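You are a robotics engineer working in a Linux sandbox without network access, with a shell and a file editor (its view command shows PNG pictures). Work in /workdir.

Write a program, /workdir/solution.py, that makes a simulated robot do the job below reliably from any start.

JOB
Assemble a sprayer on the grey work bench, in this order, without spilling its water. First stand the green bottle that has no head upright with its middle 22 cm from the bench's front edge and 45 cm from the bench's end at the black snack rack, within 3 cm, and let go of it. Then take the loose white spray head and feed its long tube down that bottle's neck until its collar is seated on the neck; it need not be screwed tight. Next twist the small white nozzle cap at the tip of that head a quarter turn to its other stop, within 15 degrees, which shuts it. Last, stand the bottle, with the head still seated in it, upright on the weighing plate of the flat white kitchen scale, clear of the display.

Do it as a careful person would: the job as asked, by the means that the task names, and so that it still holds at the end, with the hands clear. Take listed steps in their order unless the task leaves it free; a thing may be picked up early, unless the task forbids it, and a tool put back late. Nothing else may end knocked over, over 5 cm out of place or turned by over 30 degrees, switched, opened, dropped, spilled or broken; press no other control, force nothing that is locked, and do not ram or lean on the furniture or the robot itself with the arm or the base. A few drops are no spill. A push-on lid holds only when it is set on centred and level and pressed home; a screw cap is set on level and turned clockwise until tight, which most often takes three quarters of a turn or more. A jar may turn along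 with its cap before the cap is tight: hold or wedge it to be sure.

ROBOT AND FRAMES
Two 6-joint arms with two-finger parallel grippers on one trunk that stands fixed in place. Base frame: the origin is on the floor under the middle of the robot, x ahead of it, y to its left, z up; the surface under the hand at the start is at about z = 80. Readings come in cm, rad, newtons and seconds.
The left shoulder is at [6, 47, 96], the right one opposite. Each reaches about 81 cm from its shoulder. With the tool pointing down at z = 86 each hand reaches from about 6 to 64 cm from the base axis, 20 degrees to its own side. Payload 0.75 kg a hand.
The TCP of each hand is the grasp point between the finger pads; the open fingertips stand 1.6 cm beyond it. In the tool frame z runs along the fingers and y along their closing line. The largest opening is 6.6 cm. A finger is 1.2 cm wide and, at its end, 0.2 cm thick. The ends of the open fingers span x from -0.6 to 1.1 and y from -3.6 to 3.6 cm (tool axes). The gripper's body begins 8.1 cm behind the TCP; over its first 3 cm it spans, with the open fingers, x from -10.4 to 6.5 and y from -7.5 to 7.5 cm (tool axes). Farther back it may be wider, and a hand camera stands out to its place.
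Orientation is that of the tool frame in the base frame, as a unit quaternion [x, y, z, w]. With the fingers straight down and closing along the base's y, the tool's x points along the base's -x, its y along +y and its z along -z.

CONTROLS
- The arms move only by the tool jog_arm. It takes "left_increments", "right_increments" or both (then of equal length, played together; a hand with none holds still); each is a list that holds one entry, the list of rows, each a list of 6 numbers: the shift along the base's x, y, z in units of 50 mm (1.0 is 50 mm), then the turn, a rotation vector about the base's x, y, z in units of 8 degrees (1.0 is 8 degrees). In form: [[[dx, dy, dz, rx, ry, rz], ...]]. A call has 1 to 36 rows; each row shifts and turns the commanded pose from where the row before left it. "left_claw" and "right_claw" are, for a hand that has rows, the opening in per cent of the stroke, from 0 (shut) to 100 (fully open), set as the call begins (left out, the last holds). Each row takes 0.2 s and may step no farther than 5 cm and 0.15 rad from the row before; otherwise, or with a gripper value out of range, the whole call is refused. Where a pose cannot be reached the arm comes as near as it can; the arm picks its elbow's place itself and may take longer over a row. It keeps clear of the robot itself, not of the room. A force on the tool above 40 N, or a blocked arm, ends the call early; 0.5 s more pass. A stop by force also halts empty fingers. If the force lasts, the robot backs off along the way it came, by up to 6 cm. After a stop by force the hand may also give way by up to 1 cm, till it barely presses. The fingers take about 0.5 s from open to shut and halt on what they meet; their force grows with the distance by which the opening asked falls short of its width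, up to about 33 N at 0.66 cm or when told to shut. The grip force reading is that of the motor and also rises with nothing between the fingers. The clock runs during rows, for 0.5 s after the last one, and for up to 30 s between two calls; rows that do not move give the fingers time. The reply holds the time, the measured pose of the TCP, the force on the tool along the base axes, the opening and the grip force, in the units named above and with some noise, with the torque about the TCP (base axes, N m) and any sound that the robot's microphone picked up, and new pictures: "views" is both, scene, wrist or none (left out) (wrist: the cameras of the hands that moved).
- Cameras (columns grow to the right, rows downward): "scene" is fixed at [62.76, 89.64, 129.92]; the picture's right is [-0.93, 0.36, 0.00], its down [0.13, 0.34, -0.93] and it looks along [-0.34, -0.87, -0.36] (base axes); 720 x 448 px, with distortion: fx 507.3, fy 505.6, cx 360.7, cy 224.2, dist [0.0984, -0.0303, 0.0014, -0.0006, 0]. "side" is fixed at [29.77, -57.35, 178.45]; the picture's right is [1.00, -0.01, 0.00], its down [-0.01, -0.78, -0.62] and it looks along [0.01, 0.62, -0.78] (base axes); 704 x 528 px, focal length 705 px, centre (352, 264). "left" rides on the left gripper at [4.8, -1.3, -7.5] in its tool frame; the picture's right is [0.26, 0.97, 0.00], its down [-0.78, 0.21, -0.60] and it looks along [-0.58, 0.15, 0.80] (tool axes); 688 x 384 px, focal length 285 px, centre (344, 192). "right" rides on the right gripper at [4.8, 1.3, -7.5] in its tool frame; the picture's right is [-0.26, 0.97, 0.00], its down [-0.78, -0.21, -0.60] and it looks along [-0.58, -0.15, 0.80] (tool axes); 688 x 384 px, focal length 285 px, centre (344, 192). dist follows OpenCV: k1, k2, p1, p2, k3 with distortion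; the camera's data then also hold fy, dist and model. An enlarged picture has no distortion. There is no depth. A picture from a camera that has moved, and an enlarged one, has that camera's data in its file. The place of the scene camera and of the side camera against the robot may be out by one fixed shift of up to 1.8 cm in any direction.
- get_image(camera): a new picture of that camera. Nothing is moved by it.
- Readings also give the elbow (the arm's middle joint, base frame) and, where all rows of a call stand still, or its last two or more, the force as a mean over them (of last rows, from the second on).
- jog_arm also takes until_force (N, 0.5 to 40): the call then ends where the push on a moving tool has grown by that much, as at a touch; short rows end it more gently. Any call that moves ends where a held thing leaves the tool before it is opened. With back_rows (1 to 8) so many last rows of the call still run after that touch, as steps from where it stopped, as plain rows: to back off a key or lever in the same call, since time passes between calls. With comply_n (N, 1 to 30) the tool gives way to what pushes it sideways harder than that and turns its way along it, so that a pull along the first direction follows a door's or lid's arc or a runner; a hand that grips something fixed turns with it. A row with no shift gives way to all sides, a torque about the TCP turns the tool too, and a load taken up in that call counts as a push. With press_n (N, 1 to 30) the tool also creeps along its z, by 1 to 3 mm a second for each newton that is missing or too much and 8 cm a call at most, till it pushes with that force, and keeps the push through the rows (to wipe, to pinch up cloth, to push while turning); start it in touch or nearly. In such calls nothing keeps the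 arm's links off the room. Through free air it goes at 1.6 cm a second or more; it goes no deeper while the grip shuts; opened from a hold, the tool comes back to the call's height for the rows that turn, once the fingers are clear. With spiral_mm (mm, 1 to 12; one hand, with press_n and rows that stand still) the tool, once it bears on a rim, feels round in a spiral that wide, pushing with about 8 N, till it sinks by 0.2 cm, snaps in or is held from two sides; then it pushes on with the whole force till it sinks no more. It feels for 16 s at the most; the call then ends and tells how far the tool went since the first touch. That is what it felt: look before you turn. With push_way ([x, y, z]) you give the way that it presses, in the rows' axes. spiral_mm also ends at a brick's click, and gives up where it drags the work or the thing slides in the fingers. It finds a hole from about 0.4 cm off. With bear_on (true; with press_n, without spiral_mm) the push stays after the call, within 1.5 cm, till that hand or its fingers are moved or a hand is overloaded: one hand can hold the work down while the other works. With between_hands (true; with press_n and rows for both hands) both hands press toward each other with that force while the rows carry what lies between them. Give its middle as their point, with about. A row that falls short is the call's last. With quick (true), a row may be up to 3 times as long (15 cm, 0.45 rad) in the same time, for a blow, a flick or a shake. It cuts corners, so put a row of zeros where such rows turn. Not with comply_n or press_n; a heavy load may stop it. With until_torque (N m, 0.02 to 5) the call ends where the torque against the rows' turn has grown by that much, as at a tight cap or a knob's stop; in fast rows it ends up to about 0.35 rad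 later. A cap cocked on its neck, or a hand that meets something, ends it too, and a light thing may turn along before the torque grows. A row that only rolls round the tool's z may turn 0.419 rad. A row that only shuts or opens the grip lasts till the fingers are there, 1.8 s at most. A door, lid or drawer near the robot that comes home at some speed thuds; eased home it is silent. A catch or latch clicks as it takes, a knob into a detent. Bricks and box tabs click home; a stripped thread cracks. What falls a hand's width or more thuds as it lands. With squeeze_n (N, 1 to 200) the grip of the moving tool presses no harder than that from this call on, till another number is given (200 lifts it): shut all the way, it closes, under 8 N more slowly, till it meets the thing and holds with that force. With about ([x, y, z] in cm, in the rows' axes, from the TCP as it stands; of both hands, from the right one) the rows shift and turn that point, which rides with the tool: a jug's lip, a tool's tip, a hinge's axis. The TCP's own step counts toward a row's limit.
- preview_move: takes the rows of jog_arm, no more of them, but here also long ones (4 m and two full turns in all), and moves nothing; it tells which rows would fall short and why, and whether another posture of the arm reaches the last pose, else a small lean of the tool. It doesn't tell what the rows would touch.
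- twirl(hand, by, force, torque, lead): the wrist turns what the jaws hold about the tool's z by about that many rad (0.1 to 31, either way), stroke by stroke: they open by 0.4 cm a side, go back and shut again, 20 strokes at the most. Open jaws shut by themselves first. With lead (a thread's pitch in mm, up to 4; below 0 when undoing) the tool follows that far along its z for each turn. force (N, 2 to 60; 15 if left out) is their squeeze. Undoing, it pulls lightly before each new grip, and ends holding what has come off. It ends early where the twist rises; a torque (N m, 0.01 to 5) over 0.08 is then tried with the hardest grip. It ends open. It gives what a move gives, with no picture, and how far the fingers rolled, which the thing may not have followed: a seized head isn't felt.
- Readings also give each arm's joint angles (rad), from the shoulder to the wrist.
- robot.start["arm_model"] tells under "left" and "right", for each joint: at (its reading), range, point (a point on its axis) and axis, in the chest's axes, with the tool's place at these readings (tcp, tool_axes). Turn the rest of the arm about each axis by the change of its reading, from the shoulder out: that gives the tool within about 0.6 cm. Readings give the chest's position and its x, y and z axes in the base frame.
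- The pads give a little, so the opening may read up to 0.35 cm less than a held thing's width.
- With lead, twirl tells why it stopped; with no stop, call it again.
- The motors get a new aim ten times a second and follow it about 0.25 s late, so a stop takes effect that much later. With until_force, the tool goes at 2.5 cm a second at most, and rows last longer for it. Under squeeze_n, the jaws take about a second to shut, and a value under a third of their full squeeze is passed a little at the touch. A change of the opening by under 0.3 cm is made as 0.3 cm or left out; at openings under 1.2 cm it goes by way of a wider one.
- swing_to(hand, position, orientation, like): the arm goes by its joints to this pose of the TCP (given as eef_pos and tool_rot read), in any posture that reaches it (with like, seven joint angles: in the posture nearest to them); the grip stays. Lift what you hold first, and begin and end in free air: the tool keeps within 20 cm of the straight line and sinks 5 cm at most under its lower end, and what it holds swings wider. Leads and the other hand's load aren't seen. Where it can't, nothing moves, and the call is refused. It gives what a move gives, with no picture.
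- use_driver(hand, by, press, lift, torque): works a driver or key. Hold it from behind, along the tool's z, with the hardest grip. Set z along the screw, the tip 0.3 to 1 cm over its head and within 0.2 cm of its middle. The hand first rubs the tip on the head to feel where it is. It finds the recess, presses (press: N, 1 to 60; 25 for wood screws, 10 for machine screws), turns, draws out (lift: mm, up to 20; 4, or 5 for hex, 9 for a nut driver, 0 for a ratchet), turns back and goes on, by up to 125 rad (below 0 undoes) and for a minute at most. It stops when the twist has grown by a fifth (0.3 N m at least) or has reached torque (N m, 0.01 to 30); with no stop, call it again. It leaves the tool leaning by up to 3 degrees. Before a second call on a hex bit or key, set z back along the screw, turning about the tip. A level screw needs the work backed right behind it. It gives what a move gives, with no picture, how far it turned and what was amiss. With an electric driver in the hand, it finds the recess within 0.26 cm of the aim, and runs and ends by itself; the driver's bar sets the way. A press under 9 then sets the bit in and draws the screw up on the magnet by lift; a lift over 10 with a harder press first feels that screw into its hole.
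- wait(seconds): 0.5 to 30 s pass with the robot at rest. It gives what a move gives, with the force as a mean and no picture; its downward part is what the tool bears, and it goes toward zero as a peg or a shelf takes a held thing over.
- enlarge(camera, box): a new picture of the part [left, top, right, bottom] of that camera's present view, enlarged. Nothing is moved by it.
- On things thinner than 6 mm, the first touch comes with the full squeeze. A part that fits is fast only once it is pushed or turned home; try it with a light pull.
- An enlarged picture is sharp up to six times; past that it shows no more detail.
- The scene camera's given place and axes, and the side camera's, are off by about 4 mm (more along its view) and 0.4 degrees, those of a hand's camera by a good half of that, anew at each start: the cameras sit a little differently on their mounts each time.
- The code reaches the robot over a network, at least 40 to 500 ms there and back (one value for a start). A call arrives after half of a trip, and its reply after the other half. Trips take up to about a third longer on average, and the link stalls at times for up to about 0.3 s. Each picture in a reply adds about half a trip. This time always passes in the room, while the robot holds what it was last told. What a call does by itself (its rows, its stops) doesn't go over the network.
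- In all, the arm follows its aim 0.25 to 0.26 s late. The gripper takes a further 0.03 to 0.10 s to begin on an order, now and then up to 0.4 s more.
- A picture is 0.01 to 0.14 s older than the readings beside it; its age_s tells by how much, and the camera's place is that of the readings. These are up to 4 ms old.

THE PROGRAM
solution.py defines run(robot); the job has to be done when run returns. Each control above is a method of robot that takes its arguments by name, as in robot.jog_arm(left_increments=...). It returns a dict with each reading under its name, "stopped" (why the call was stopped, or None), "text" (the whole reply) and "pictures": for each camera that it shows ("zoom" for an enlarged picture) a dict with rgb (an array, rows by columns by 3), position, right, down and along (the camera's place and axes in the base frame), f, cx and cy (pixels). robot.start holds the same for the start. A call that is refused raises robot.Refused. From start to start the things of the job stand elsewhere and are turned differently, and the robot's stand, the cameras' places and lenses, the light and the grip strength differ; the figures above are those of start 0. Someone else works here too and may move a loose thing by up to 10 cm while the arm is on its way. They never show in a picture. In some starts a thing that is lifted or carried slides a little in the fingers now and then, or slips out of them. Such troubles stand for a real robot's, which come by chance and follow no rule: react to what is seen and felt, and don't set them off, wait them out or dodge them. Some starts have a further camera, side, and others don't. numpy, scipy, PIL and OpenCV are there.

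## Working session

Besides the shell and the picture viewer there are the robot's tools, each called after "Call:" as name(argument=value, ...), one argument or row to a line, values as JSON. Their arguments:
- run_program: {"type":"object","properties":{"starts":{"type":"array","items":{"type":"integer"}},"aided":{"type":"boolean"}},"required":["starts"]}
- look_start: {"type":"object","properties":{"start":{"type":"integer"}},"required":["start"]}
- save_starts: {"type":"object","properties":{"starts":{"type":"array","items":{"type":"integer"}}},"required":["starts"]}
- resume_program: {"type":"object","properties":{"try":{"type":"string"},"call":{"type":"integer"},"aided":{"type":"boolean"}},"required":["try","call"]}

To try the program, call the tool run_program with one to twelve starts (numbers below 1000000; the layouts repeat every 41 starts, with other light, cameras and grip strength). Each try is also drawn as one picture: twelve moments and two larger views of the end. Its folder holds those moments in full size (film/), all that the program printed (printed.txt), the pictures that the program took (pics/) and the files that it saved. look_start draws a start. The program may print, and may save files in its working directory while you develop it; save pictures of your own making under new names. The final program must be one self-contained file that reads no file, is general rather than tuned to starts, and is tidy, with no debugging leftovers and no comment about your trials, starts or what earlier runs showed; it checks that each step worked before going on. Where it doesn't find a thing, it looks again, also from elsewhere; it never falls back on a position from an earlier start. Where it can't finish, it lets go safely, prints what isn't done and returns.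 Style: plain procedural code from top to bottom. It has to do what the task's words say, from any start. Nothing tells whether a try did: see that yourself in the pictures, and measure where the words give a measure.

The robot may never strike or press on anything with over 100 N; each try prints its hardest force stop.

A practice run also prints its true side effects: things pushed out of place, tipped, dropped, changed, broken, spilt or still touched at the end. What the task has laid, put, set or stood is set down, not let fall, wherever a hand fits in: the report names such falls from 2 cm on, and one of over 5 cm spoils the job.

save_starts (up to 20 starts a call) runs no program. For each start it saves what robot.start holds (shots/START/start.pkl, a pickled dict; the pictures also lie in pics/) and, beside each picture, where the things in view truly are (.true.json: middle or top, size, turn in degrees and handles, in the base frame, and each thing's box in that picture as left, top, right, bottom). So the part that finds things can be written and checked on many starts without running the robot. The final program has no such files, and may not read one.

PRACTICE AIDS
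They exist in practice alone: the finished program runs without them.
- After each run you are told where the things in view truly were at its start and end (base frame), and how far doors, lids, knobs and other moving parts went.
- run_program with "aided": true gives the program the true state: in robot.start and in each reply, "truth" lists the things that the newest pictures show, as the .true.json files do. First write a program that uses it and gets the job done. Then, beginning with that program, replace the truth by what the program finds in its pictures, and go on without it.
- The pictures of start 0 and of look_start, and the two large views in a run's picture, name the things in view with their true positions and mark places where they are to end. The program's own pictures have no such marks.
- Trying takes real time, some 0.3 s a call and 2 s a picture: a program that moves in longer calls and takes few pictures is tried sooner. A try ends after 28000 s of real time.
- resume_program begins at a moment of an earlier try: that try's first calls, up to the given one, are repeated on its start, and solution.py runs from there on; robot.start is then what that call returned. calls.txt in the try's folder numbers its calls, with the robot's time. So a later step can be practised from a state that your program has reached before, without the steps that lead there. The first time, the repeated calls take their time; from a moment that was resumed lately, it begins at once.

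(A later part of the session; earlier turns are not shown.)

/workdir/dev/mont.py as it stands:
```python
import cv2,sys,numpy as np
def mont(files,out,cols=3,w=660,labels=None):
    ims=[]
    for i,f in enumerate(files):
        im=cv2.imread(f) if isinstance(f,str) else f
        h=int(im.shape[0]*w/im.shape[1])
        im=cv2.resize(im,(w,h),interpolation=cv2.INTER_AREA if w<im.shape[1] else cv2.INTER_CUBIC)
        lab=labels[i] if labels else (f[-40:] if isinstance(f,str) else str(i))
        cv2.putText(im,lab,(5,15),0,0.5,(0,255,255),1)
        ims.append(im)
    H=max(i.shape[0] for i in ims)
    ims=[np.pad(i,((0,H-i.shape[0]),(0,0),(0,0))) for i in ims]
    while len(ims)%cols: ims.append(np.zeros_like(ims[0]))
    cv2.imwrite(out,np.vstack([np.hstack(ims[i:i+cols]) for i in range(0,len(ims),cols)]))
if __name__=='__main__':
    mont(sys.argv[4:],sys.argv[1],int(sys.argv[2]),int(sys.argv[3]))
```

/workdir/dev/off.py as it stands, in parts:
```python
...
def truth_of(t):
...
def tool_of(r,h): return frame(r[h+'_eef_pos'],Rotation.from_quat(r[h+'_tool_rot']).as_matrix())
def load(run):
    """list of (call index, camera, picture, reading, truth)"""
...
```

Call:
run_program(
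  starts=[4,22,2],
  aided=true,
)

```text
start 4: the program ran to its end; ended at 386 s after 141 calls; force stops 0; side effects: none; picture: runs/015_start4/film.png
truly, at the start (base frame, cm): green spray bottle middle [58.1, 11.1, 87.1], turned -116.0 degrees; strip for the arms' bases top [35.0, -24.0, 80.0], turned -90.0 degrees; hooded spray head middle [28.0, 35.4, 82.5], turned -90.0 degrees; green bottle's nozzle middle [28.0, 29.1, 89.6], turned to 90.0 degrees (shut 0.0, open 90.0); kitchen scale pan top [39.3, -17.0, 81.8], turned -90.0 degrees; trigger middle [28.0, 32.2, 87.8], turned to -0.0 degrees (shut 0.0, open 20.0); kitchen scale tare button middle [28.9, -22.5, 81.9], slid to -0.0 (shut 0.0, open 0.2); kitchen scale middle [37.5, -17.0, 80.9], turned -90.0 degrees
truly, at the end (base frame, cm): green spray bottle middle [42.0, 2.9, 87.1], turned -124.0 degrees; strip for the arms' bases top [35.0, -24.0, 80.0], turned -90.0 degrees; hooded spray head middle [28.0, 35.5, 82.5], turned -91.0 degrees; green bottle's nozzle middle [28.0, 29.2, 89.6], turned to 90.0 degrees (shut 0.0, open 90.0); kitchen scale pan top [39.3, -17.0, 81.8], turned -90.0 degrees; trigger middle [28.0, 32.3, 87.8], turned to -0.0 degrees (shut 0.0, open 20.0); kitchen scale tare button middle [28.9, -22.5, 81.9], slid to -0.0 (shut 0.0, open 0.2); kitchen scale middle [37.5, -17.0, 80.9], turned -90.0 degrees
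truly, parts that move: green bottle's nozzle turns from 0 (shut) to 90 (open) degrees: 90 at the start, 90 to 90 on the way, 90 at the end; trigger turns from 0 (shut) to 20 (open) degrees: -0 at the start, -0 to -0 on the way, -0 at the end; kitchen scale tare button slides from 0 (shut) to 2 (open) mm: -0 at the start, -0 to -0 on the way, -0 at the end; trigger turns from 0 (shut) to 20 (open) degrees: -0 at the start, -0 to -0 on the way, -0 at the end; pink bottle's nozzle turns from 0 (shut) to 90 (open) degrees: 90 at the start, 90 to 90 on the way, 90 at the end; clear bottle's nozzle turns from 0 (shut) to 90 (open) degrees: 90 at the start, 90 to 90 on the way, 90 at the end; trigger turns from 0 (shut) to 20 (open) degrees: -0 at the start, -0 to -0 on the way, -0 at the end; trigger turns from 0 (shut) to 20 (open) degrees: -0 at the start, -0 to -0 on the way, -0 at the end
Not done: seat the head in the bottle; shut the nozzle; stand the sprayer on the scale

start 22: the program ran to its end; ended at 496 s after 224 calls; force stops 0; side effects: none; picture: runs/015_start22/film.png
truly, at the start (base frame, cm): green spray bottle middle [69.1, 15.3, 87.1], turned 39.0 degrees; strip for the arms' bases top [45.0, -19.0, 80.0], turned -90.0 degrees; hooded spray head middle [42.1, 41.2, 82.0], turned 160.0 degrees; green bottle's nozzle middle [44.4, 32.0, 81.3], turned to 90.0 degrees (shut 0.0, open 90.0); kitchen scale pan top [47.9, -12.0, 81.8], turned -90.0 degrees; kitchen scale tare button middle [37.5, -17.5, 81.9], slid to -0.0 (shut 0.0, open 0.2); kitchen scale middle [46.1, -12.0, 80.9], turned -90.0 degrees; trigger middle [44.6, 35.5, 81.6], turned to -0.0 degrees (shut 0.0, open 20.0)
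truly, at the end (base frame, cm): green spray bottle middle [54.1, 10.5, 87.1], turned 30.0 degrees; strip for the arms' bases top [45.0, -19.0, 80.0], turned -90.0 degrees; hooded spray head middle [54.2, 10.6, 91.2], turned -121.0 degrees; green bottle's nozzle middle [58.4, 17.7, 96.1], turned to 90.0 degrees (shut 0.0, open 90.0); kitchen scale pan top [47.9, -12.0, 81.8], turned -90.0 degrees; kitchen scale middle [46.1, -12.0, 80.9], turned -90.0 degrees; kitchen scale tare button middle [37.5, -17.5, 81.9], slid to -0.0 (shut 0.0, open 0.2); trigger middle [57.2, 15.6, 93.4], turned to -0.0 degrees (shut 0.0, open 20.0); cleaning cloth middle [69.3, -39.3, 80.3], its own corners [[63.6, -30.8, 80.4], [61.6, -45.4, 80.4], [74.7, -47.6, 80.3], [76.6, -33.0, 80.5]], 100% lying open
truly, parts that move: green bottle's nozzle turns from 0 (shut) to 90 (open) degrees: 90 at the start, 90 to 90 on the way, 90 at the end; kitchen scale tare button slides from 0 (shut) to 2 (open) mm: -0 at the start, -0 to -0 on the way, -0 at the end; trigger turns from 0 (shut) to 20 (open) degrees: -0 at the start, -0 to -0 on the way, -0 at the end; trigger turns from 0 (shut) to 20 (open) degrees: -0 at the start, -0 to -0 on the way, -0 at the end; pink bottle's nozzle turns from 0 (shut) to 90 (open) degrees: 90 at the start, 90 to 90 on the way, 90 at the end; clear bottle's nozzle turns from 0 (shut) to 90 (open) degrees: 90 at the start, 90 to 90 on the way, 90 at the end; trigger turns from 0 (shut) to 20 (open) degrees: -0 at the start, -0 to -0 on the way, -0 at the end; trigger turns from 0 (shut) to 20 (open) degrees: -0 at the start, -0 to -0 on the way, -0 at the end
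Not done: seat the head in the bottle; shut the nozzle; stand the sprayer on the scale

start 2: the program ran to its end; ended at 366 s after 150 calls; force stops 0; side effects: none; picture: runs/015_start2/film.png
truly, at the start (base frame, cm): green spray bottle middle [61.6, 6.9, 87.1], turned 156.0 degrees; strip for the arms' bases top [40.0, -29.0, 80.0], turned -90.0 degrees; hooded spray head middle [29.6, 22.2, 89.6], turned 101.0 degrees; green bottle's nozzle middle [30.6, 17.3, 81.4], turned to 90.0 degrees (shut 0.0, open 90.0); kitchen scale pan top [40.1, -22.0, 81.8], turned -90.0 degrees; trigger middle [30.4, 18.2, 84.9], turned to -0.0 degrees (shut 0.0, open 20.0); kitchen scale middle [38.3, -22.0, 80.9], turned -90.0 degrees; kitchen scale tare button middle [29.7, -27.5, 81.9], slid to -0.0 (shut 0.0, open 0.2)
truly, at the end (base frame, cm): green spray bottle middle [48.1, -1.0, 87.1], turned 145.0 degrees; strip for the arms' bases top [40.0, -29.0, 80.0], turned -90.0 degrees; hooded spray head middle [33.2, 22.2, 82.0], turned -22.0 degrees; green bottle's nozzle middle [31.3, 31.6, 81.3], turned to 90.0 degrees (shut 0.0, open 90.0); kitchen scale pan top [40.1, -22.0, 81.8], turned -90.0 degrees; trigger middle [30.9, 28.0, 81.6], turned to -0.0 degrees (shut 0.0, open 20.0); kitchen scale middle [38.3, -22.0, 80.9], turned -90.0 degrees; kitchen scale tare button middle [29.7, -27.5, 81.9], slid to -0.0 (shut 0.0, open 0.2); cleaning cloth middle [64.3, -49.3, 80.3], its own corners [[58.6, -40.8, 80.4], [56.6, -55.4, 80.4], [69.7, -57.6, 80.3], [71.6, -42.9, 80.5]], 100% lying open
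truly, parts that move: green bottle's nozzle turns from 0 (shut) to 90 (open) degrees: 90 at the start, 90 to 90 on the way, 90 at the end; trigger turns from 0 (shut) to 20 (open) degrees: -0 at the start, -0 to -0 on the way, -0 at the end; kitchen scale tare button slides from 0 (shut) to 2 (open) mm: -0 at the start, -0 to -0 on the way, -0 at the end; trigger turns from 0 (shut) to 20 (open) degrees: -0 at the start, -0 to -0 on the way, -0 at the end; pink bottle's nozzle turns from 0 (shut) to 90 (open) degrees: 90 at the start, 90 to 90 on the way, 90 at the end; trigger turns from 0 (shut) to 20 (open) degrees: -0 at the start, -0 to -0 on the way, -0 at the end; top black drawer unit drawer slides from 0 (shut) to 485 (open) mm: 0 at the start, 0 to 0 on the way, 0 at the end
Not done: seat the head in the bottle; shut the nozzle; stand the sprayer on the scale
```

```bash
cd /workdir; ls -d runs/* | tail -3; grep -v -e 'creep' -e 'see survey [a-z]' -e 'see watch [a-z]' runs/015_start4/notes.txt | cut -c1-250
```

```text
runs/015_start2
runs/015_start22
runs/015_start4
[7 t=8 r=43] see survey: bottle 0.67/127 bottle 0.67/122 head 0.58/184 head 0.67/209 head 0.72/210 edge 0.49/63 edge 0.73/133 edge 0.74/150 edge 0.48/62
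[7 t=8 r=43] check spot w 6.60 6.60 F [ 8.  3. 11.] [ 9.  5. 10.] TRUE bottle [58.1 11.1 80. ] tilt 0 spot err [-1.55 -1.03  0.  ] bottle-spot [14.1  5.1  0. ]
[7 t=8 r=44] plan bottle 0.24 [ 0.95  0.21  1.45 -1.07  0.88 -1.83]
[10 t=35 r=72] see close in 4: bottle 0.24/83 [-1.2  0.8 -0.  -0.  -0.   0. ] eye [-0.  -0.   0.4 -5.5 -0.5  0.2]
[18 t=47 r=108] see survey: bottle 0.67/123 head 0.62/120 head 0.68/171 head 0.70/205 edge 0.40/37 edge 0.68/117 edge 0.75/150 edge 0.58/104
[18 t=47 r=108] check spot w 6.60 6.60 F [9. 5. 8.] [ 8.  6. 10.] TRUE bottle [58.1 11.1 80. ] tilt 0 spot err [-1.55 -1.03  0.  ] bottle-spot [14.1  5.1  0. ]
[18 t=47 r=109] plan bottle 0.24 [ 0.92  0.23  1.42 -1.07  0.88 -1.85]
[21 t=73 r=139] see close in 4: bottle 0.64/88 [ 0.2  3.3 -0.  -0.1  0.  -0. ] eye [-0.  -0.   0.7  3.7 -3.7  0.1]
[23 t=76 r=144] see close in 0: bottle 0.61/98 [ 0.5  3.   0.  -0.1  0.  -0. ] eye [-0.  -0.   0.4  4.4 -2.8  0.1]
[26 t=81 r=154] check grip w 2.56 6.60 F [-0. -1.  0.] [ 8.  5. 10.] TRUE bottle [58.2 11.4 80.1] tilt 1
[28 t=86 r=164] check over w 2.56 6.60 F [ 10. -15.  -8.] [ 9.  6. 10.] TRUE bottle [41.5  2.4 81.5] tilt 2
[29 t=88 r=169] check down w 2.56 6.60 F [ 2. -2.  9.] [ 9.  5. 11.] TRUE bottle [41.4  2.1 80.1] tilt 2 rel [-13.45  30.5  -10.98] fit-true [-18.52 -13.09   0.46] [-2.4  0.   0.1] 
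[32 t=92 r=177] see placed: bottle 0.52/102 [ 0.9  3.2 -0.  -0.   0.  -0. ] eye [ 0.  -0.   0.5  3.1 -3.2  0.5]
[34 t=96 r=183] check placed w 6.56 6.60 F [ 2. -1. -9.] [ 9.  6. 10.] TRUE bottle [41.3  1.9 80. ] tilt 0 spot err [-1.55 -1.03  0.  ] bottle-spot [-2.7 -4.1  0. ]
[34 t=96 r=187] plan head 1.19 100.84 [ 0.57 -0.35  1.71  0.18  1.66  2.18] [-1.    0.   -0.09] [-0.09 -0.    1.  ] [(array([ 21.33,  -7.59, 109.48]), np.float64(31.319563928404623)), (array([ 44.47, -19.24, 109.48]), np.float64(95.31956392840463))]
[37 t=105 r=203] see close in 4: head 0.62/135 [-0.7 -1.1  0.4 -3.4  1.2  3.7] eye [-0.  -0.  -0.1  1.4 -1.7 -0.3]
[39 t=108 r=207] see close in 0: head 0.65/113 [-0.3 -0.7  0.3 -3.6  0.9  4.9] eye [-0.  -0.  -0.1  1.5 -1.6 -0.3]
[49 t=122 r=231] check grip head w 2.40 6.60 F [-2.  0.  0.] [9. 5. 9.] TRUE bottle [41.3  1.9 80. ] tilt 0 tcp in head [ 2.03 -0.12  5.61]
[51 t=128 r=243] swing refused left [ 0.54 -0.29  1.66  0.25  1.65  2.25] [ 0.59  0.13  1.66 -1.47 -0.79 -1.8 ] it found no way there; nothing moved
[60 t=144 r=273] check seated w 6.60 6.60 F [-10.   3.  -9.] [ -3. -14. -11.] TRUE bottle [41.3  1.9 80. ] tilt 0 rel [-13.3   30.9  -10.88] fit-true [-1.28 -4.05  0.35] [-3.6  1.   5.4] 
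[66 t=152 r=311] see survey: bottle 0.50/49 bottle 0.63/114 head 0.64/126 head 0.67/175 head 0.71/204 edge 0.67/117 edge 0.74/150 edge 0.57/102
[72 t=181 r=384] see survey: bottle 0.47/50 bottle 0.66/105 head 0.63/122 head 0.67/173 head 0.70/205 edge 0.37/37 edge 0.67/118 edge 0.74/150 edge 0.58/105
[72 t=181 r=384] check spot w 6.60 6.60 F [8. 5. 8.] [ -2. -15. -10.] TRUE bottle [41.3  1.9 80. ] tilt 0 spot err [-1.55 -1.03  0.  ] bottle-spot [-2.7 -4.1  0. ]
[72 t=181 r=385] plan bottle 0.24 [ 1.23  0.14  1.4  -0.7   1.03 -2.15]
[75 t=208 r=425] see close in 4: bottle 0.20/74 [-1.5  1.3 -0.  -0.1 -0.   0. ] eye [-0.  -0.   0.2 -0.4  0.4  0.2]
[81 t=219 r=457] see survey: bottle 0.54/134 head 0.58/188 head 0.71/205 edge 0.63/138 edge 0.74/148 edge 0.64/124
[85 t=239 r=512] see survey: bottle 0.42/34 bottle 0.60/132 head 0.59/187 head 0.71/207 edge 0.63/138 edge 0.74/150 edge 0.65/121
[85 t=239 r=512] check spot w 6.60 6.60 F [9. 1. 8.] [ -1. -14. -10.] TRUE bottle [41.3  1.9 80. ] tilt 0 spot err [-1.55 -1.03  0.  ] bottle-spot [-2.7 -4.1  0. ]
[85 t=239 r=513] plan bottle 0.26 [ 1.24  0.24  1.41 -1.06  0.88 -1.85]
[88 t=260 r=547] see close in 4: bottle 0.04/98 [ 6.9 -3.8 -0.   0.  -0.   0. ] eye [-0.  -0.   0.4  0.8 -0.8  0. ]
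[96 t=272 r=586] see survey: bottle 0.52/94 bottle 0.59/138 head 0.59/182 head 0.68/207 head 0.72/207 edge 0.34/40 edge 0.70/126 edge 0.74/150 edge 0.51/73
[102 t=299 r=644] see survey: bottle 0.53/94 bottle 0.61/138 head 0.59/183 head 0.65/205 head 0.71/205 edge 0.34/40 edge 0.70/126 edge 0.74/150 edge 0.51/73
[102 t=299 r=644] check spot w 6.60 6.60 F [9. 4. 9.] [ -2. -12.  -9.] TRUE bottle [41.3  1.9 80. ] tilt 0 spot err [-1.55 -1.03  0.  ] bottle-spot [-2.7 -4.1  0. ]
[102 t=299 r=645] plan bottle 0.24 [ 1.23  0.12  1.43 -0.7   1.03 -2.14]
[105 t=324 r=680] see close in 4: bottle 0.56/81 [-0.2  2.3 -0.  -0.2  0.   0. ] eye [-0.  -0.   0.5  2.3 -2.7  1. ]
[107 t=327 r=685] see close in 0: bottle 0.59/88 [ 0.5  2.2  0.  -0.2  0.1  0. ] eye [-0.  -0.   0.2  3.4 -3.6  1. ]
[113 t=336 r=702] check grip w 2.56 6.60 F [-5.  9.  1.] [ -2. -13.  -9.] TRUE bottle [41.5  2.3 80. ] tilt 0
[115 t=339 r=707] check over w 2.56 6.60 F [  4.  -3. -11.] [ -2. -12.  -8.] TRUE bottle [42.2  3.1 81.5] tilt 1
[116 t=341 r=713] check down w 2.56 6.60 F [-2.  0. 10.] [ -0. -11.  -9.] TRUE bottle [42.1  2.9 80. ] tilt 1 rel [-14.1   29.9  -10.88] fit-true [-0.67 -1.68  0.27] [-0.2  0.8 -1.6] 
[119 t=344 r=720] see placed: bottle 0.58/92 [ 0.4  2.4 -0.  -0.   0.  -0. ] eye [ 0.  -0.   0.3  3.9 -3.6  0.8]
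[121 t=348 r=726] check placed w 6.56 6.60 F [  2.   0. -10.] [ -1. -13.  -8.] TRUE bottle [42.   2.9 80. ] tilt 0 spot err [-1.55 -1.03  0.  ] bottle-spot [-2.  -3.1  0. ]
[121 t=348 r=729] plan head 1.12 101.11 [ 0.57 -0.32  1.68  0.16  1.7   2.14] [-1.    0.   -0.09] [-0.09 -0.    1.  ] [(array([ 19.92,  -4.34, 109.48]), np.float64(23.315811065420387)), (array([ 41.21, -19.1 , 109.48]), np.float64(87.31581106542039))
[124 t=358 r=745] see close in 4: head 0.63/127 [-0.8 -0.9  0.3 -2.   1.7  4. ] eye [-0.   0.  -0.2  2.6 -1.4 -0.5]
[126 t=360 r=751] see close in 0: head 0.64/105 [-0.4 -0.6  0.3 -2.4  1.4  5.2] eye [-0.   0.  -0.2  2.7 -1.2 -0.6]
[128 t=365 r=759] check grip head w 2.40 6.60 F [-0. -0.  6.] [ -2. -12.  -8.] TRUE bottle [42.   2.9 80. ] tilt 0 tcp in head [ 1.98 -0.19  5.38]
[130 t=370 r=768] swing refused left [ 0.55 -0.3   1.67  0.23  1.64  2.25] [ 0.59  0.13  1.67 -1.47 -0.79 -1.8 ] it found no way there; nothing moved
[139 t=386 r=796] check seated w 6.59 6.60 F [ -8.   3. -10.] [ -1. -18. -12.] TRUE bottle [42.   2.9 80. ] tilt 0 rel [-14.05  29.9  -10.88] fit-true [-0.73 -2.96  0.34] [-2.4  1.5  5.7] 
```

```bash
cd /workdir; for s in 22 2; do echo == $s; grep -v -e 'creep' -e 'see survey [a-z]' -e 'see watch [a-z]' runs/015_start$s/notes.txt | cut -d' ' -f1,4- | cut -c1-215 | head -42; done
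```

```text
== 22
[7 see survey: bottle 0.35/129 bottle 0.42/130 bottle 0.44/134 head 0.47/130 head 0.55/166 head 0.55/229 edge 0.62/74 edge 0.69/150 edge 0.70/115 edge 0.60/91
[7 check spot w 6.60 6.60 F [ 9.  4. 11.] [10.  5. 11.] TRUE bottle [69.1 15.3 80. ] tilt 0 spot err [0.2  0.42 0.  ] bottle-spot [15.1  4.3  0. ]
[7 plan bottle 0.26 [ 0.76  0.45  1.26 -1.46  0.82 -1.55]
[10 see close in 4: bottle 0.45/118 [-0.1  0.8 -0.  -0.  -0.   0. ] eye [ 0.  -0.  -0.4  0.8  1.4  0.3]
[12 see close in 0: bottle 0.48/108 [-0.   0.7  0.  -0.   0.   0. ] eye [ 0.  -0.  -0.4  1.3  0.9  0.2]
[22 check grip w 2.59 6.60 F [-12.  10.   3.] [ 9.  6. 10.] TRUE bottle [69.1 15.4 80.1] tilt 1
[24 check over w 2.59 6.60 F [ 12. -14. -10.] [ 9.  4. 10.] TRUE bottle [54.  10.7 81. ] tilt 2
[25 check down w 2.59 6.60 F [-7.  9. 11.] [ 9.  5. 10.] TRUE bottle [53.9 10.6 80.1] tilt 1 rel [-13.37  28.34 -11.78] fit-true [-15.38  -5.51   0.58] [-0.3 -1.5 -0. ] 
[28 see placed: bottle 0.54/115 [ 0.2  0.8  0.  -0.   0.   0. ] eye [ 0.   0.  -0.4  1.5  0.6 -0.2]
[30 check placed w 6.60 6.60 F [-0. -2. -8.] [10.  5. 10.] TRUE bottle [53.9 10.5 80. ] tilt 0 spot err [0.2  0.42 0.  ] bottle-spot [-0.1 -0.5  0. ]
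[30 plan head 1.75 83.43 [ 0.48 -0.01  1.38 -0.29  1.79 -1.49] [ 0.   -0.98 -0.21] [-0.    0.21 -0.98] [(array([ 30.68,  -0.44, 104.58]), np.float64(26.54333569359517)), (array([ 50.73, -14.7 , 104.58]), np.float64(
[33 see close in 4: head 0.67/182 [-0.2  0.   0.5  0.3 -0.8  2.1] eye [ 0.  -0.  -0.1 -1.1 -1.1 -0.2]
[36 see close in 0: head 0.64/144 [-0.1  0.1  0.5  0.2 -0.5  2.3] eye [ 0.  -0.  -0.1 -1.1 -1.2 -0.2]
[38 check grip head w 3.26 6.60 F [-4.  0.  6.] [ 9.  6. 10.] TRUE bottle [53.9 10.5 80. ] tilt 0 tcp in head [-0.06  1.01  0.69]
[47 see watch: bottle 0.63/132 head 0.62/85 bottle 0.57/126 head 0.57/130
[47 check watch w 3.26 6.60 F [ 5. -7. -5.] [-20.  -7.  -7.] TRUE bottle [53.9 10.5 80. ] tilt 0 rel [-0.02 -0.79 14.85] fit-true [-0.07 -0.15  0.67] [ 0.4 -0.1 -2.4] 
[47 feed 15.51 miss 0.14 gap [0.12 4.54]
[52 see watch: bottle 0.57/126 head 0.61/139 bottle 0.62/132 head 0.62/68
[52 check watch w 3.26 6.60 F [-10.  14.  -2.] [ -4. -18.  -6.] TRUE bottle [53.9 10.5 80. ] tilt 0 rel [ 0.01 -0.69 13.81] fit-true [-0.08 -0.19  0.72] [ 0.4 -0.1 -0.9] 
[52 feed 14.53 miss 0.21 gap [0.06 1.81]
[58 see watch: bottle 0.64/130 head 0.47/31 bottle 0.57/123 head 0.53/107
[58 check watch w 3.26 6.60 F [ 0. -2. -2.] [-18.  -8.  -6.] TRUE bottle [53.9 10.5 80. ] tilt 0 rel [ 0.05 -0.08  8.71] fit-true [-0.   -0.17  0.77] [ 1.5 -0.4 -0.6] 
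[58 feed 9.48 miss 0.14 gap [0.09 0.95]
[63 see watch: bottle 0.58/112 head 0.52/64 bottle 0.59/71 head 0.46/29
[63 check watch w 3.26 6.60 F [ 1. -3.  4.] [ -4. -16.  -6.] TRUE bottle [53.9 10.5 80. ] tilt 0 rel [-0.02  0.28  1.07] fit-true [ 0.02 -0.14  0.51] [ 1.4  0.1 -0.6] 
[63 collar [0.14 1.58] gap [0.14 0.89]
[67 peck [0. 0. 0.] height by reading 1.24
[67 check peck w 3.26 6.60 F [-9. 11. 15.] [ -3. -14.  -4.] TRUE bottle [53.9 10.5 80. ] tilt 0 rel [0.13 0.08 0.77] fit-true [-0.13  0.06  0.81] [ 1.4 -0.5 -0.6] 
[72 see watch: bottle 0.60/75 head 0.46/28 bottle 0.57/112 head 0.49/63
[72 check watch w 3.26 6.60 F [  1.  -1. -10.] [-20.  -9.  -7.] TRUE bottle [53.9 10.5 80. ] tilt 0 rel [0.18 0.18 1.27] fit-true [-0.11 -0.25  0.45] [ 1.8  0.1 -1.2] 
[72 collar [0.11 1.72] gap [0.11 1.49]
[75 peck [0. 0. 0.] height by reading 1.24
[75 check peck w 3.26 6.60 F [-9.  9. 15.] [-21.  -8.  -8.] TRUE bottle [54.  10.5 80. ] tilt 0 rel [0.04 0.13 0.71] fit-true [ 0.04 -0.21  1.01] [ 1.2  0.2 -0.7] 
[80 see watch: bottle 0.58/113 head 0.50/62 bottle 0.60/76 head 0.46/28
[80 check watch w 3.26 6.60 F [ 6. -6. -9.] [ -5. -18.  -6.] TRUE bottle [53.9 10.5 80. ] tilt 0 rel [0.13 0.18 1.37] fit-true [-0.01 -0.3   0.59] [ 2.   0.4 -0.6] 
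[80 collar [0.17 1.96] gap [0.17 1.72]
[85 peck [0.08 0.   0.  ] height by reading 1.31
[85 check peck w 3.26 6.60 F [-8.  8. 15.] [ -4. -17.  -7.] TRUE bottle [54.  10.4 80. ] tilt 1 rel [0.18 0.19 0.77] fit-true [-0.06 -0.31  1.19] [ 1.9 -0.2 -0.7] 
[90 see watch: bottle 0.61/77 head 0.45/27 bottle 0.57/113 head 0.50/63
[90 check watch w 3.26 6.60 F [ 4. -4. -8.] [-19.  -8.  -7.] TRUE bottle [53.9 10.5 80. ] tilt 0 rel [0.34 0.18 1.37] fit-true [-0.12 -0.21  0.56] [ 1.7  0.4 -1.3] 
[90 collar [0.21 1.93] gap [0.21 2.29]
[100 peck [-0.06  0.07  0.  ] height by reading 1.33
== 2
[7 see survey: bottle 0.60/125 bottle 0.63/129 bottle 0.64/135 head 0.42/149 head 0.54/166 head 0.67/173 edge 0.62/121 edge 0.64/111 edge 0.71/149 edge 0.39/64
[7 check spot w 6.60 6.60 F [ 9.  3. 11.] [9. 5. 8.] TRUE bottle [61.6  6.9 80. ] tilt 0 spot err [-0.07 -0.3   0.  ] bottle-spot [12.6  5.9  0. ]
[7 plan bottle 0.27 [ 0.94  0.38  1.36 -1.49  0.82 -1.5 ]
[10 see close in 4: bottle 0.58/98 [ 0.1  2.  -0.  -0.   0.  -0. ] eye [-0.  -0.   0.1  1.3  0.3  0.2]
[15 see close in 0: bottle 0.62/110 [ 0.5  1.8  0.  -0.   0.   0. ] eye [-0.  -0.  -0.   1.6 -0.7  0.2]
[25 check grip w 2.61 6.60 F [-5.  6.  5.] [9. 5. 8.] TRUE bottle [61.6  7.  80. ] tilt 0
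[27 check over w 2.57 6.60 F [ 11. -17. -10.] [8. 6. 9.] TRUE bottle [48.4 -0.8 80.8] tilt 1
[28 check down w 2.57 6.60 F [-0.  4. 11.] [9. 5. 8.] TRUE bottle [48.1 -1.  80. ] tilt 0 rel [-18.56  24.05  -6.44] fit-true [-14.19  -9.89   0.22] [-0.1 -0.1  0. ] 
[31 see placed: bottle 0.64/117 [ 0.9  1.9  0.  -0.   0.  -0. ] eye [-0.  -0.  -0.   1.  -1.1  0.4]
[33 check placed w 6.60 6.60 F [ 1. -2. -8.] [8. 5. 7.] TRUE bottle [48.1 -1.  80. ] tilt 0 spot err [-0.07 -0.3   0.  ] bottle-spot [-0.9 -2.   0. ]
[33 plan lay 0.22 [ 1.63 -0.23  1.92 -1.02  1.72 -1.35] [ 0.85  0.16 -0.5 ] [-0.42 -0.12 -0.9 ] [34.66 24.69 82.15]
[36 see close in 4: head 0.69/163 [-0.   1.4  0.1  0.1 -0.2  3.2] eye [-0.  -0.1  0.2 -0.2 -0.7 -0.7]
[39 see close in 0: head 0.71/137 [ 0.1  1.3  0.2 -0.1 -0.2  2.9] eye [-0.  -0.1  0.2 -0.1 -0.6 -0.7]
[40 stopped left left hand out of reach, approached as far as the arm can
[40 check lay head w 5.38 6.60 F [-2. -4.  6.] [9. 4. 8.] TRUE bottle [48.1 -1.  80. ] tilt 0 tcp in head [-1.55  3.31 -0.83]
[40 check laid head w 5.38 6.60 F [-2. -4.  6.] [9. 4. 8.] TRUE bottle [48.1 -1.  80. ] tilt 0 tcp in head [-1.55  3.31 -0.83]
[48 see survey: bottle 0.59/102 bottle 0.60/139 head 0.37/45 head 0.64/181 edge 0.59/93 edge 0.69/133 edge 0.59/119
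[48 plan lay 0.32 [ 1.62 -0.23  1.92 -1.02  1.7  -1.35] [ 0.85  0.15 -0.5 ] [-0.42 -0.13 -0.9 ] [34.85 24.62 82.15]
[51 see close in 4: head 0.69/165 [ 0.   1.4  0.1  0.2 -0.1  3.1] eye [ 0.  -0.1  0.2 -0.1 -0.6 -0.7]
[55 see close in 0: head 0.70/137 [ 0.1  1.3  0.2  0.  -0.1  2.8] eye [ 0.  -0.1  0.2 -0.  -0.6 -0.7]
[56 stopped left left hand out of reach, approached as far as the arm can
[56 check lay head w 5.38 6.60 F [-1. -2.  6.] [7. 5. 8.] TRUE bottle [48.1 -1.  80. ] tilt 0 tcp in head [-1.23  2.41 -0.72]
[56 check laid head w 5.38 6.60 F [-1. -2.  6.] [7. 5. 8.] TRUE bottle [48.1 -1.  80. ] tilt 0 tcp in head [-1.23  2.41 -0.72]
[62 see survey: bottle 0.57/133 bottle 0.58/83 head 0.46/151 head 0.62/183 edge 0.64/148 edge 0.72/129 edge 0.48/101
[62 plan lay 0.33 [ 1.52 -0.25  1.85 -0.87  1.65  1.67] [ 0.75  0.13 -0.64] [ 0.14  0.57 -0.81] [35.4  25.12 82.11]
[65 see close in 4: head 0.63/204 [-0.   1.5  0.   0.1  0.4  3.6] eye [ 0.  -0.1  0.1 -0.4 -0.9 -0.8]
[68 see close in 0: head 0.60/169 [ 0.1  1.4  0.1 -0.   0.5  2.6] eye [ 0.  -0.1  0.  -0.4 -0.9 -0.8]
[74 check lay head w 3.27 6.60 F [ 2. -3.  6.] [7. 4. 7.] TRUE bottle [48.1 -1.  80. ] tilt 0 tcp in head [0.35 0.51 0.77]
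[75 check laid head w 3.27 6.60 F [-2. -3. 20.] [8. 5. 7.] TRUE bottle [48.1 -1.  80. ] tilt 0 tcp in head [0.47 0.53 0.8 ]
[82 see survey: bottle 0.59/133 bottle 0.59/84 head 0.65/229 head 0.74/234 edge 0.64/148 edge 0.70/120 edge 0.49/102
[82 plan head 1.29 80.94 [ 0.44  0.01  1.34  0.27  1.75 -1.38] [ 0.   -0.98 -0.21] [ 0.   -0.21  0.98] [(array([ 27.08, -14.11, 109.47]), np.float64(31.302362406489767)), (array([ 50.  , -22.52, 103.3 ]), np.float64
[85 see close in 4: head 0.72/163 [0.1 0.1 0.3 0.7 1.5 1.6] eye [-0.  -0.  -0.3  1.7 -1.  -0.2]
[88 see close in 0: head 0.66/147 [0.3 0.1 0.3 0.4 1.5 1.8] eye [-0.  -0.  -0.3  1.8 -1.  -0.2]
[93 check grip head w 3.27 6.60 F [-3.  2.  2.] [7. 4. 7.] TRUE bottle [48.1 -1.  80. ] tilt 0 tcp in head [-0.1   1.    0.81]
[116 check seated w 6.57 6.60 F [-12.   4. -10.] [-22.  -4. -11.] TRUE bottle [48.1 -1.  80. ] tilt 0 rel [-12.97  25.09 -11.68] fit-true [ 12.05 -26.96  28.65] [ 47.6 -88.3 -59.3] 
[122 see survey: bottle 0.56/119 bottle 0.57/135 head 0.64/233 head 0.65/183 head 0.72/215 edge 0.42/63 edge 0.65/115 edge 0.71/144 edge 0.48/85
[122 plan head 1.29 80.94 [ 0.42  0.02  1.34  0.29  1.78 -1.45] [ 0.   -0.98 -0.21] [ 0.   -0.21  0.98] [(array([ 26.95, -13.99, 109.47]), np.float64(31.564427754595098)), (array([ 49.91, -22.3 , 103.3 ]), np.float6
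[125 see close in 4: head 0.72/163 [ 0.1  0.1  0.4 -0.5  2.1  1.8] eye [-0.   0.  -0.3  1.3 -0.4 -0.3]
[128 see close in 0: head 0.66/145 [ 0.2  0.2  0.4 -0.7  2.1  2. ] eye [-0.   0.  -0.2  1.3 -0.4 -0.3]
[133 check grip head w 3.27 6.60 F [-2.  0.  1.] [-21.  -5. -11.] TRUE bottle [48.1 -1.  80. ] tilt 0 tcp in head [-0.15  1.04  0.87]
[150 check seated w 6.57 6.60 F [-12.   5. -10.] [-20.  -5. -10.] TRUE bottle [48.1 -1.  80. ] tilt 0 rel [-13.31  25.43 -11.66] fit-true [ 12.87 -26.58  28.06] [ 48.9 -87.5 -56.8] 
```

```bash
cd /workdir && python3 - <<'E'
exec(open('/workdir/dev/off.py').read())
for run,calls in (('015_start4',(26,28,29,49,113,116)),('012_start3',(15,18,31)),('012_start22',(16,19,32))):
    L=pickle.load(open(f'runs/{run}/log.pkl','rb'))
    for i in calls:
        r=L[i][2]; t=truth_of(r['truth']); T=tool_of(r,'left')
        print(run,i,'tcp',T[:3,3],'z',T[:3,2],'x',T[:3,0],'bottle',t.get('bottle',np.eye(4))[:3,3],'q',r['left_joint angles'])
E
grep 'see survey [bh]' runs/015_start4/notes.txt | head -6 | cut -c1-200; python3 dev/mont.py pics/m.png 2 688 runs/015_start4/o010_*.jpg runs/015_start4/o023_*.jpg runs/015_start4/o032_*.jpg runs/015_start4/o007_survey_2.jpg
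```

```text
015_start4 26 tcp [58.62 14.09 92.91] z [ 0.88 -0.12 -0.46] x [0.47 0.04 0.88] bottle [58.2 11.4 80.1] q [0.717, 0.567, 0.0, 1.567, -1.59, 0.513, -1.154]
015_start4 28 tcp [42.46  4.98 94.37] z [ 0.82 -0.34 -0.46] x [ 0.46 -0.07  0.88] bottle [41.5  2.4 81.5] q [1.056, 0.382, 0.0, 1.836, -1.67, 0.588, -0.991]
015_start4 29 tcp [42.49  4.68 93.01] z [ 0.83 -0.34 -0.45] x [ 0.45 -0.07  0.89] bottle [41.4  2.1 80.1] q [1.059, 0.417, 0.0, 1.845, -1.759, 0.6, -0.895]
015_start4 49 tcp [28.28 27.79 85.93] z [-0.03 -0.27 -0.96] x [ 0.1  -0.96  0.26] bottle [41.3  1.9 80. ] q [0.545, -0.023, 0.0, 2.367, 0.382, 0.716, 1.93]
015_start4 113 tcp [41.93  4.05 93.24] z [ 0.66 -0.36 -0.66] x [ 0.64 -0.21  0.74] bottle [41.5  2.3 80. ] q [1.002, 0.375, 0.0, 1.73, -0.993, 0.442, -1.726]
015_start4 116 tcp [42.57  4.77 93.15] z [ 0.69 -0.32 -0.65] x [ 0.64 -0.15  0.75] bottle [42.1  2.9 80. ] q [1.005, 0.386, 0.0, 1.724, -1.059, 0.49, -1.604]
012_start3 15 tcp [60.62  9.93 93.84] z [ 0.92 -0.04 -0.39] x [ 0.39 -0.04  0.92] bottle [61.1 10.4 80. ] q [0.787, 0.723, 0.0, 1.295, -1.475, 0.681, -1.37]
012_start3 18 tcp [49.52  6.05 93.88] z [ 0.9  -0.2  -0.38] x [ 0.37 -0.1   0.92] bottle [49.9  6.4 80. ] q [0.969, 0.534, 0.0, 1.649, -1.689, 0.689, -1.089]
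012_start3 31 tcp [30.97 28.73 85.34] z [-0.02 -0.13 -0.99] x [-0.07 -0.99  0.13] bottle [49.9  6.4 80. ] q [0.55, 0.063, 0.0, 2.255, 0.182, 0.782, 1.92]
012_start22 16 tcp [69.   15.91 93.47] z [ 0.99  0.06 -0.16] x [0.16 0.03 0.99] bottle [69.  15.3 80. ] q [0.641, 0.897, 0.0, 1.138, -1.876, 0.73, -1.016]
012_start22 19 tcp [54.24 11.01 93.63] z [ 0.98 -0.12 -0.15] x [0.15 0.01 0.99] bottle [54.2 10.4 80. ] q [0.866, 0.616, 0.0, 1.705, -2.096, 0.883, -0.663]
012_start22 32 tcp [40.2  38.7  82.72] z [ 0.07  0.04 -1.  ] x [-0.3  -0.95 -0.06] bottle [54.2 10.4 80. ] q [0.272, 0.236, 0.0, 2.119, -0.091, 0.733, 1.597]
[7 t=8 r=14] see survey bottle: bottle 0.67/127 [-0.7 -0.7 -0.  -0.   0.  -0. ] eye [-0.  -0.   0.2  2.3 -5.1 -0. ]
[7 t=8 r=15] see survey bottle: bottle 0.67/122 [ 0.3 -0.7 -0.  -0.   0.   0. ] eye [-0.  -0.   0.1  1.3 -5.5 -0.7]
[7 t=8 r=17] see survey bottle: bottle 0.50/135 [ 7.  -7.1  0.  -0.   0.  -0. ] eye [ 0.  -0.  -0.   3.  -1.9  0.1]
[7 t=8 r=24] see survey head: head 0.67/209 [-3.9 -1.3  0.  -2.1  3.7 -0.4] eye [ 0.   0.  -0.   0.6 -0.9  0.1]
[7 t=8 r=29] see survey head: head 0.72/210 [-2.9 -0.3 -0.  -0.7  3.8 -1. ] eye [-0.  -0.   0.1  1.2 -1.3  0.1]
[7 t=8 r=35] see survey head: head 0.58/184 [ 0.8 -0.9  0.3 -1.  -0.6 -1.1] eye [ 0.  -0.  -0.5  4.5  1.2 -0.1]
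```

View /workdir/pics/m.png

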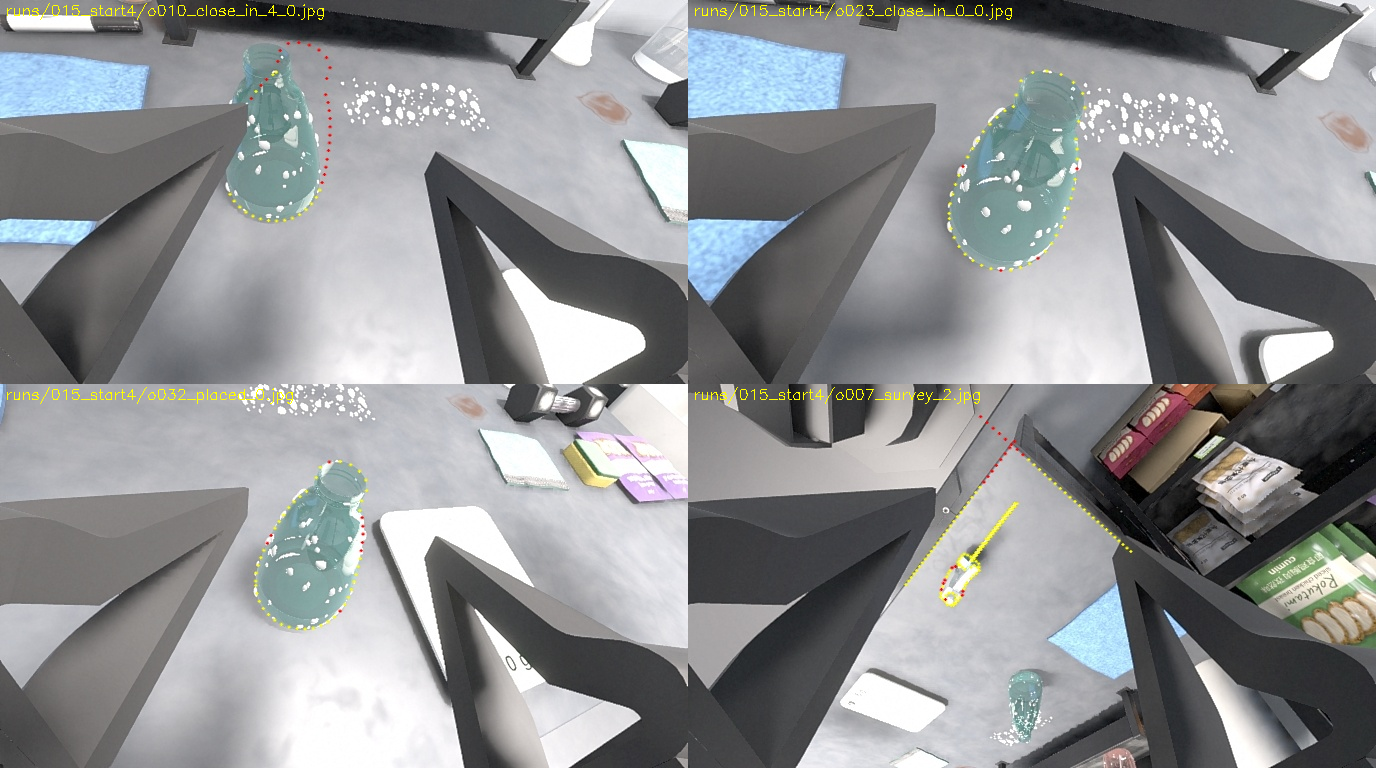

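```bash
cd /workdir && grep -v -e creep runs/015_start2/notes.txt | awk -F'[[ ]' '$2>=93 && $2<=116' | cut -d' ' -f1,4- | cut -c1-200; echo; grep -v -e 'creep' -e 'see survey [a-z]' -e 'see watch' -e 'check watch' runs/015_start22/notes.txt | awk -F'[[ ]' '$2>=100' | cut -d' ' -f1,4- | sed 's/TRUE bottle//; s/F \[[^]]*\] \[[^]]*\]//' | cut -c1-170 | head -50; grep creep runs/015_start22/notes.txt | head -14 | cut -d' ' -f1,4-
```

```text
[93 check grip head w 3.27 6.60 F [-3.  2.  2.] [7. 4. 7.] TRUE bottle [48.1 -1.  80. ] tilt 0 tcp in head [-0.1   1.    0.81]
[104 see watch bottle: bottle 0.52/123 [ 1.1  0.2 -0.  -0.1  0.   0. ] eye [-0.  -0.  -0.  -0.6  0.1  0.5]
[104 see watch head: head 0.56/111 [ 0.3  0.4 -0.3 -0.4  3.4  0.1] eye [ 0.   0.1 -0.  -0.5  2.   1.4]
[106 see watch bottle: bottle 0.51/132 [ 0.4  0.9 -0.  -0.1  0.   0. ] eye [-0.  -0.   0.2  3.1 -0.5  0.6]
[106 see watch head: head 0.29/157 [ 0.5  0.6 -1.1 -3.6 -0.2  7.7] eye [ 0.   0.1  0.1  0.2 -0.3 -0. ]
[116 check seated w 6.57 6.60 F [-12.   4. -10.] [-22.  -4. -11.] TRUE bottle [48.1 -1.  80. ] tilt 0 rel [-12.97  25.09 -11.68] fit-true [ 12.05 -26.96  28.65] [ 47.6 -88.3 -59.3] 

[100 peck [-0.06  0.07  0.  ] height by reading 1.33
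[100 check peck w 3.26 6.60   [54.  10.4 80. ] tilt 1 rel [0.08 0.23 0.81] fit-true [ 0.13 -0.26  1.12] [ 1.3  2.2 -0.1] 
[105 collar [0.11 1.92] gap [0.11 0.92]
[111 peck [-0.02 -0.1   0.  ] height by reading 1.23
[111 check peck w 3.26 6.60   [54.  10.4 80. ] tilt 1 rel [0.05 0.17 0.76] fit-true [ 0.04 -0.24  1.16] [ 0.8 -0.5 -2.3] 
[116 collar [0.18 1.96] gap [0.18 3.19]
[121 peck [0.1  0.06 0.  ] height by reading 1.23
[121 check peck w 3.26 6.60   [54.  10.4 80. ] tilt 0 rel [0.42 0.24 0.73] fit-true [-0.57 -0.13  1.23] [ 3.7 -1.  -1.7] 
[126 collar [0.43 2.03] gap [0.43 4.95]
[137 peck [-0.12  0.04  0.  ] height by reading 1.32
[137 check peck w 3.26 6.60   [54.  10.4 80. ] tilt 0 rel [-0.04  0.27  0.76] fit-true [ 0.46 -0.2   1.28] [-1.   4.6 -1.3] 
[142 collar [0.12 2.11] gap [0.12 1.16]
[152 peck [ 0.05 -0.13  0.  ] height by reading 1.30
[152 check peck w 3.26 6.60   [54.  10.4 80. ] tilt 0 rel [0.11 0.16 0.76] fit-true [-0.17 -0.06  1.35] [ 1.  -0.4 -2.1] 
[157 collar [0.08 2.14] gap [0.08 3.07]
[168 peck [0.08 0.14 0.  ] height by reading 1.63
[168 check peck w 3.26 6.60   [54.1 10.4 80. ] tilt 1 rel [0.11 0.51 1.02] fit-true [-0.05 -0.56  1.11] [ 3.4  1.  -0.9] 
[193 collar [0.39 1.59] gap [0.39 3.68]
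[201 peck [ 0.22 -0.04  0.  ] height by reading 1.23
[201 check peck w 3.26 6.60   [54.1 10.4 80. ] tilt 0 rel [0.43 0.23 0.74] fit-true [-0.39  0.15  0.85] [ 2.1 -1.8  0.3] 
[208 check seated w 6.55 6.60   [54.1 10.5 80. ] tilt 0 rel [0.32 0.57 0.57] fit-true [-0.27 -0.18  1.02] [25.1 -5.3 25.8] 
[214 see survey: bottle 0.34/57 bottle 0.38/120 bottle 0.41/133 edge 0.56/55 edge 0.57/66 edge 0.67/95
[218 see survey: bottle 0.35/121 bottle 0.43/128 edge 0.66/92 edge 0.71/150 edge 0.71/120
[224 see survey: bottle 0.38/122 bottle 0.39/130 bottle 0.42/118 edge 0.60/64 edge 0.63/104 edge 0.68/105 edge 0.39/68
[11 creep [ 0.05 -0.15  0.1 ] [0. 0. 0.]
[13 creep [-0.01 -0.08  0.26] [ 0.   -3.23  0.  ]
[14 creep [-0.01 -0.12  0.37] [ 0.  -4.3  0. ]
[15 creep [-0.   -0.14  0.4 ] [ 0.   -4.07 -2.87]
[16 creep [-0.11 -0.14  0.12] [ 2.57 -3.58  3.01]
[17 creep [0.15 0.09 0.44] [-2.35 -3.38 -4.97]
[18 creep [ 0.01 -0.02  0.24] [ 0.   -3.25  0.  ]
[19 creep [ 0.03 -0.07  0.28] [ 0.    0.   -2.97]
[20 creep [ 0.03 -0.07  0.26] [ 0.    0.   -3.03]
[24 creep [ 0.08 -0.02  0.2 ] [0. 0. 0.]
[35 creep [-0.11  0.12  0.06] [0. 0. 0.]
[37 creep [-0.03  0.1   0.01] [0. 0. 0.]
[42 creep [0.03 0.15 0.65] [ 0.   -8.69  0.  ]
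[43 creep [0.05 0.07 0.47] [0. 0. 0.]
```

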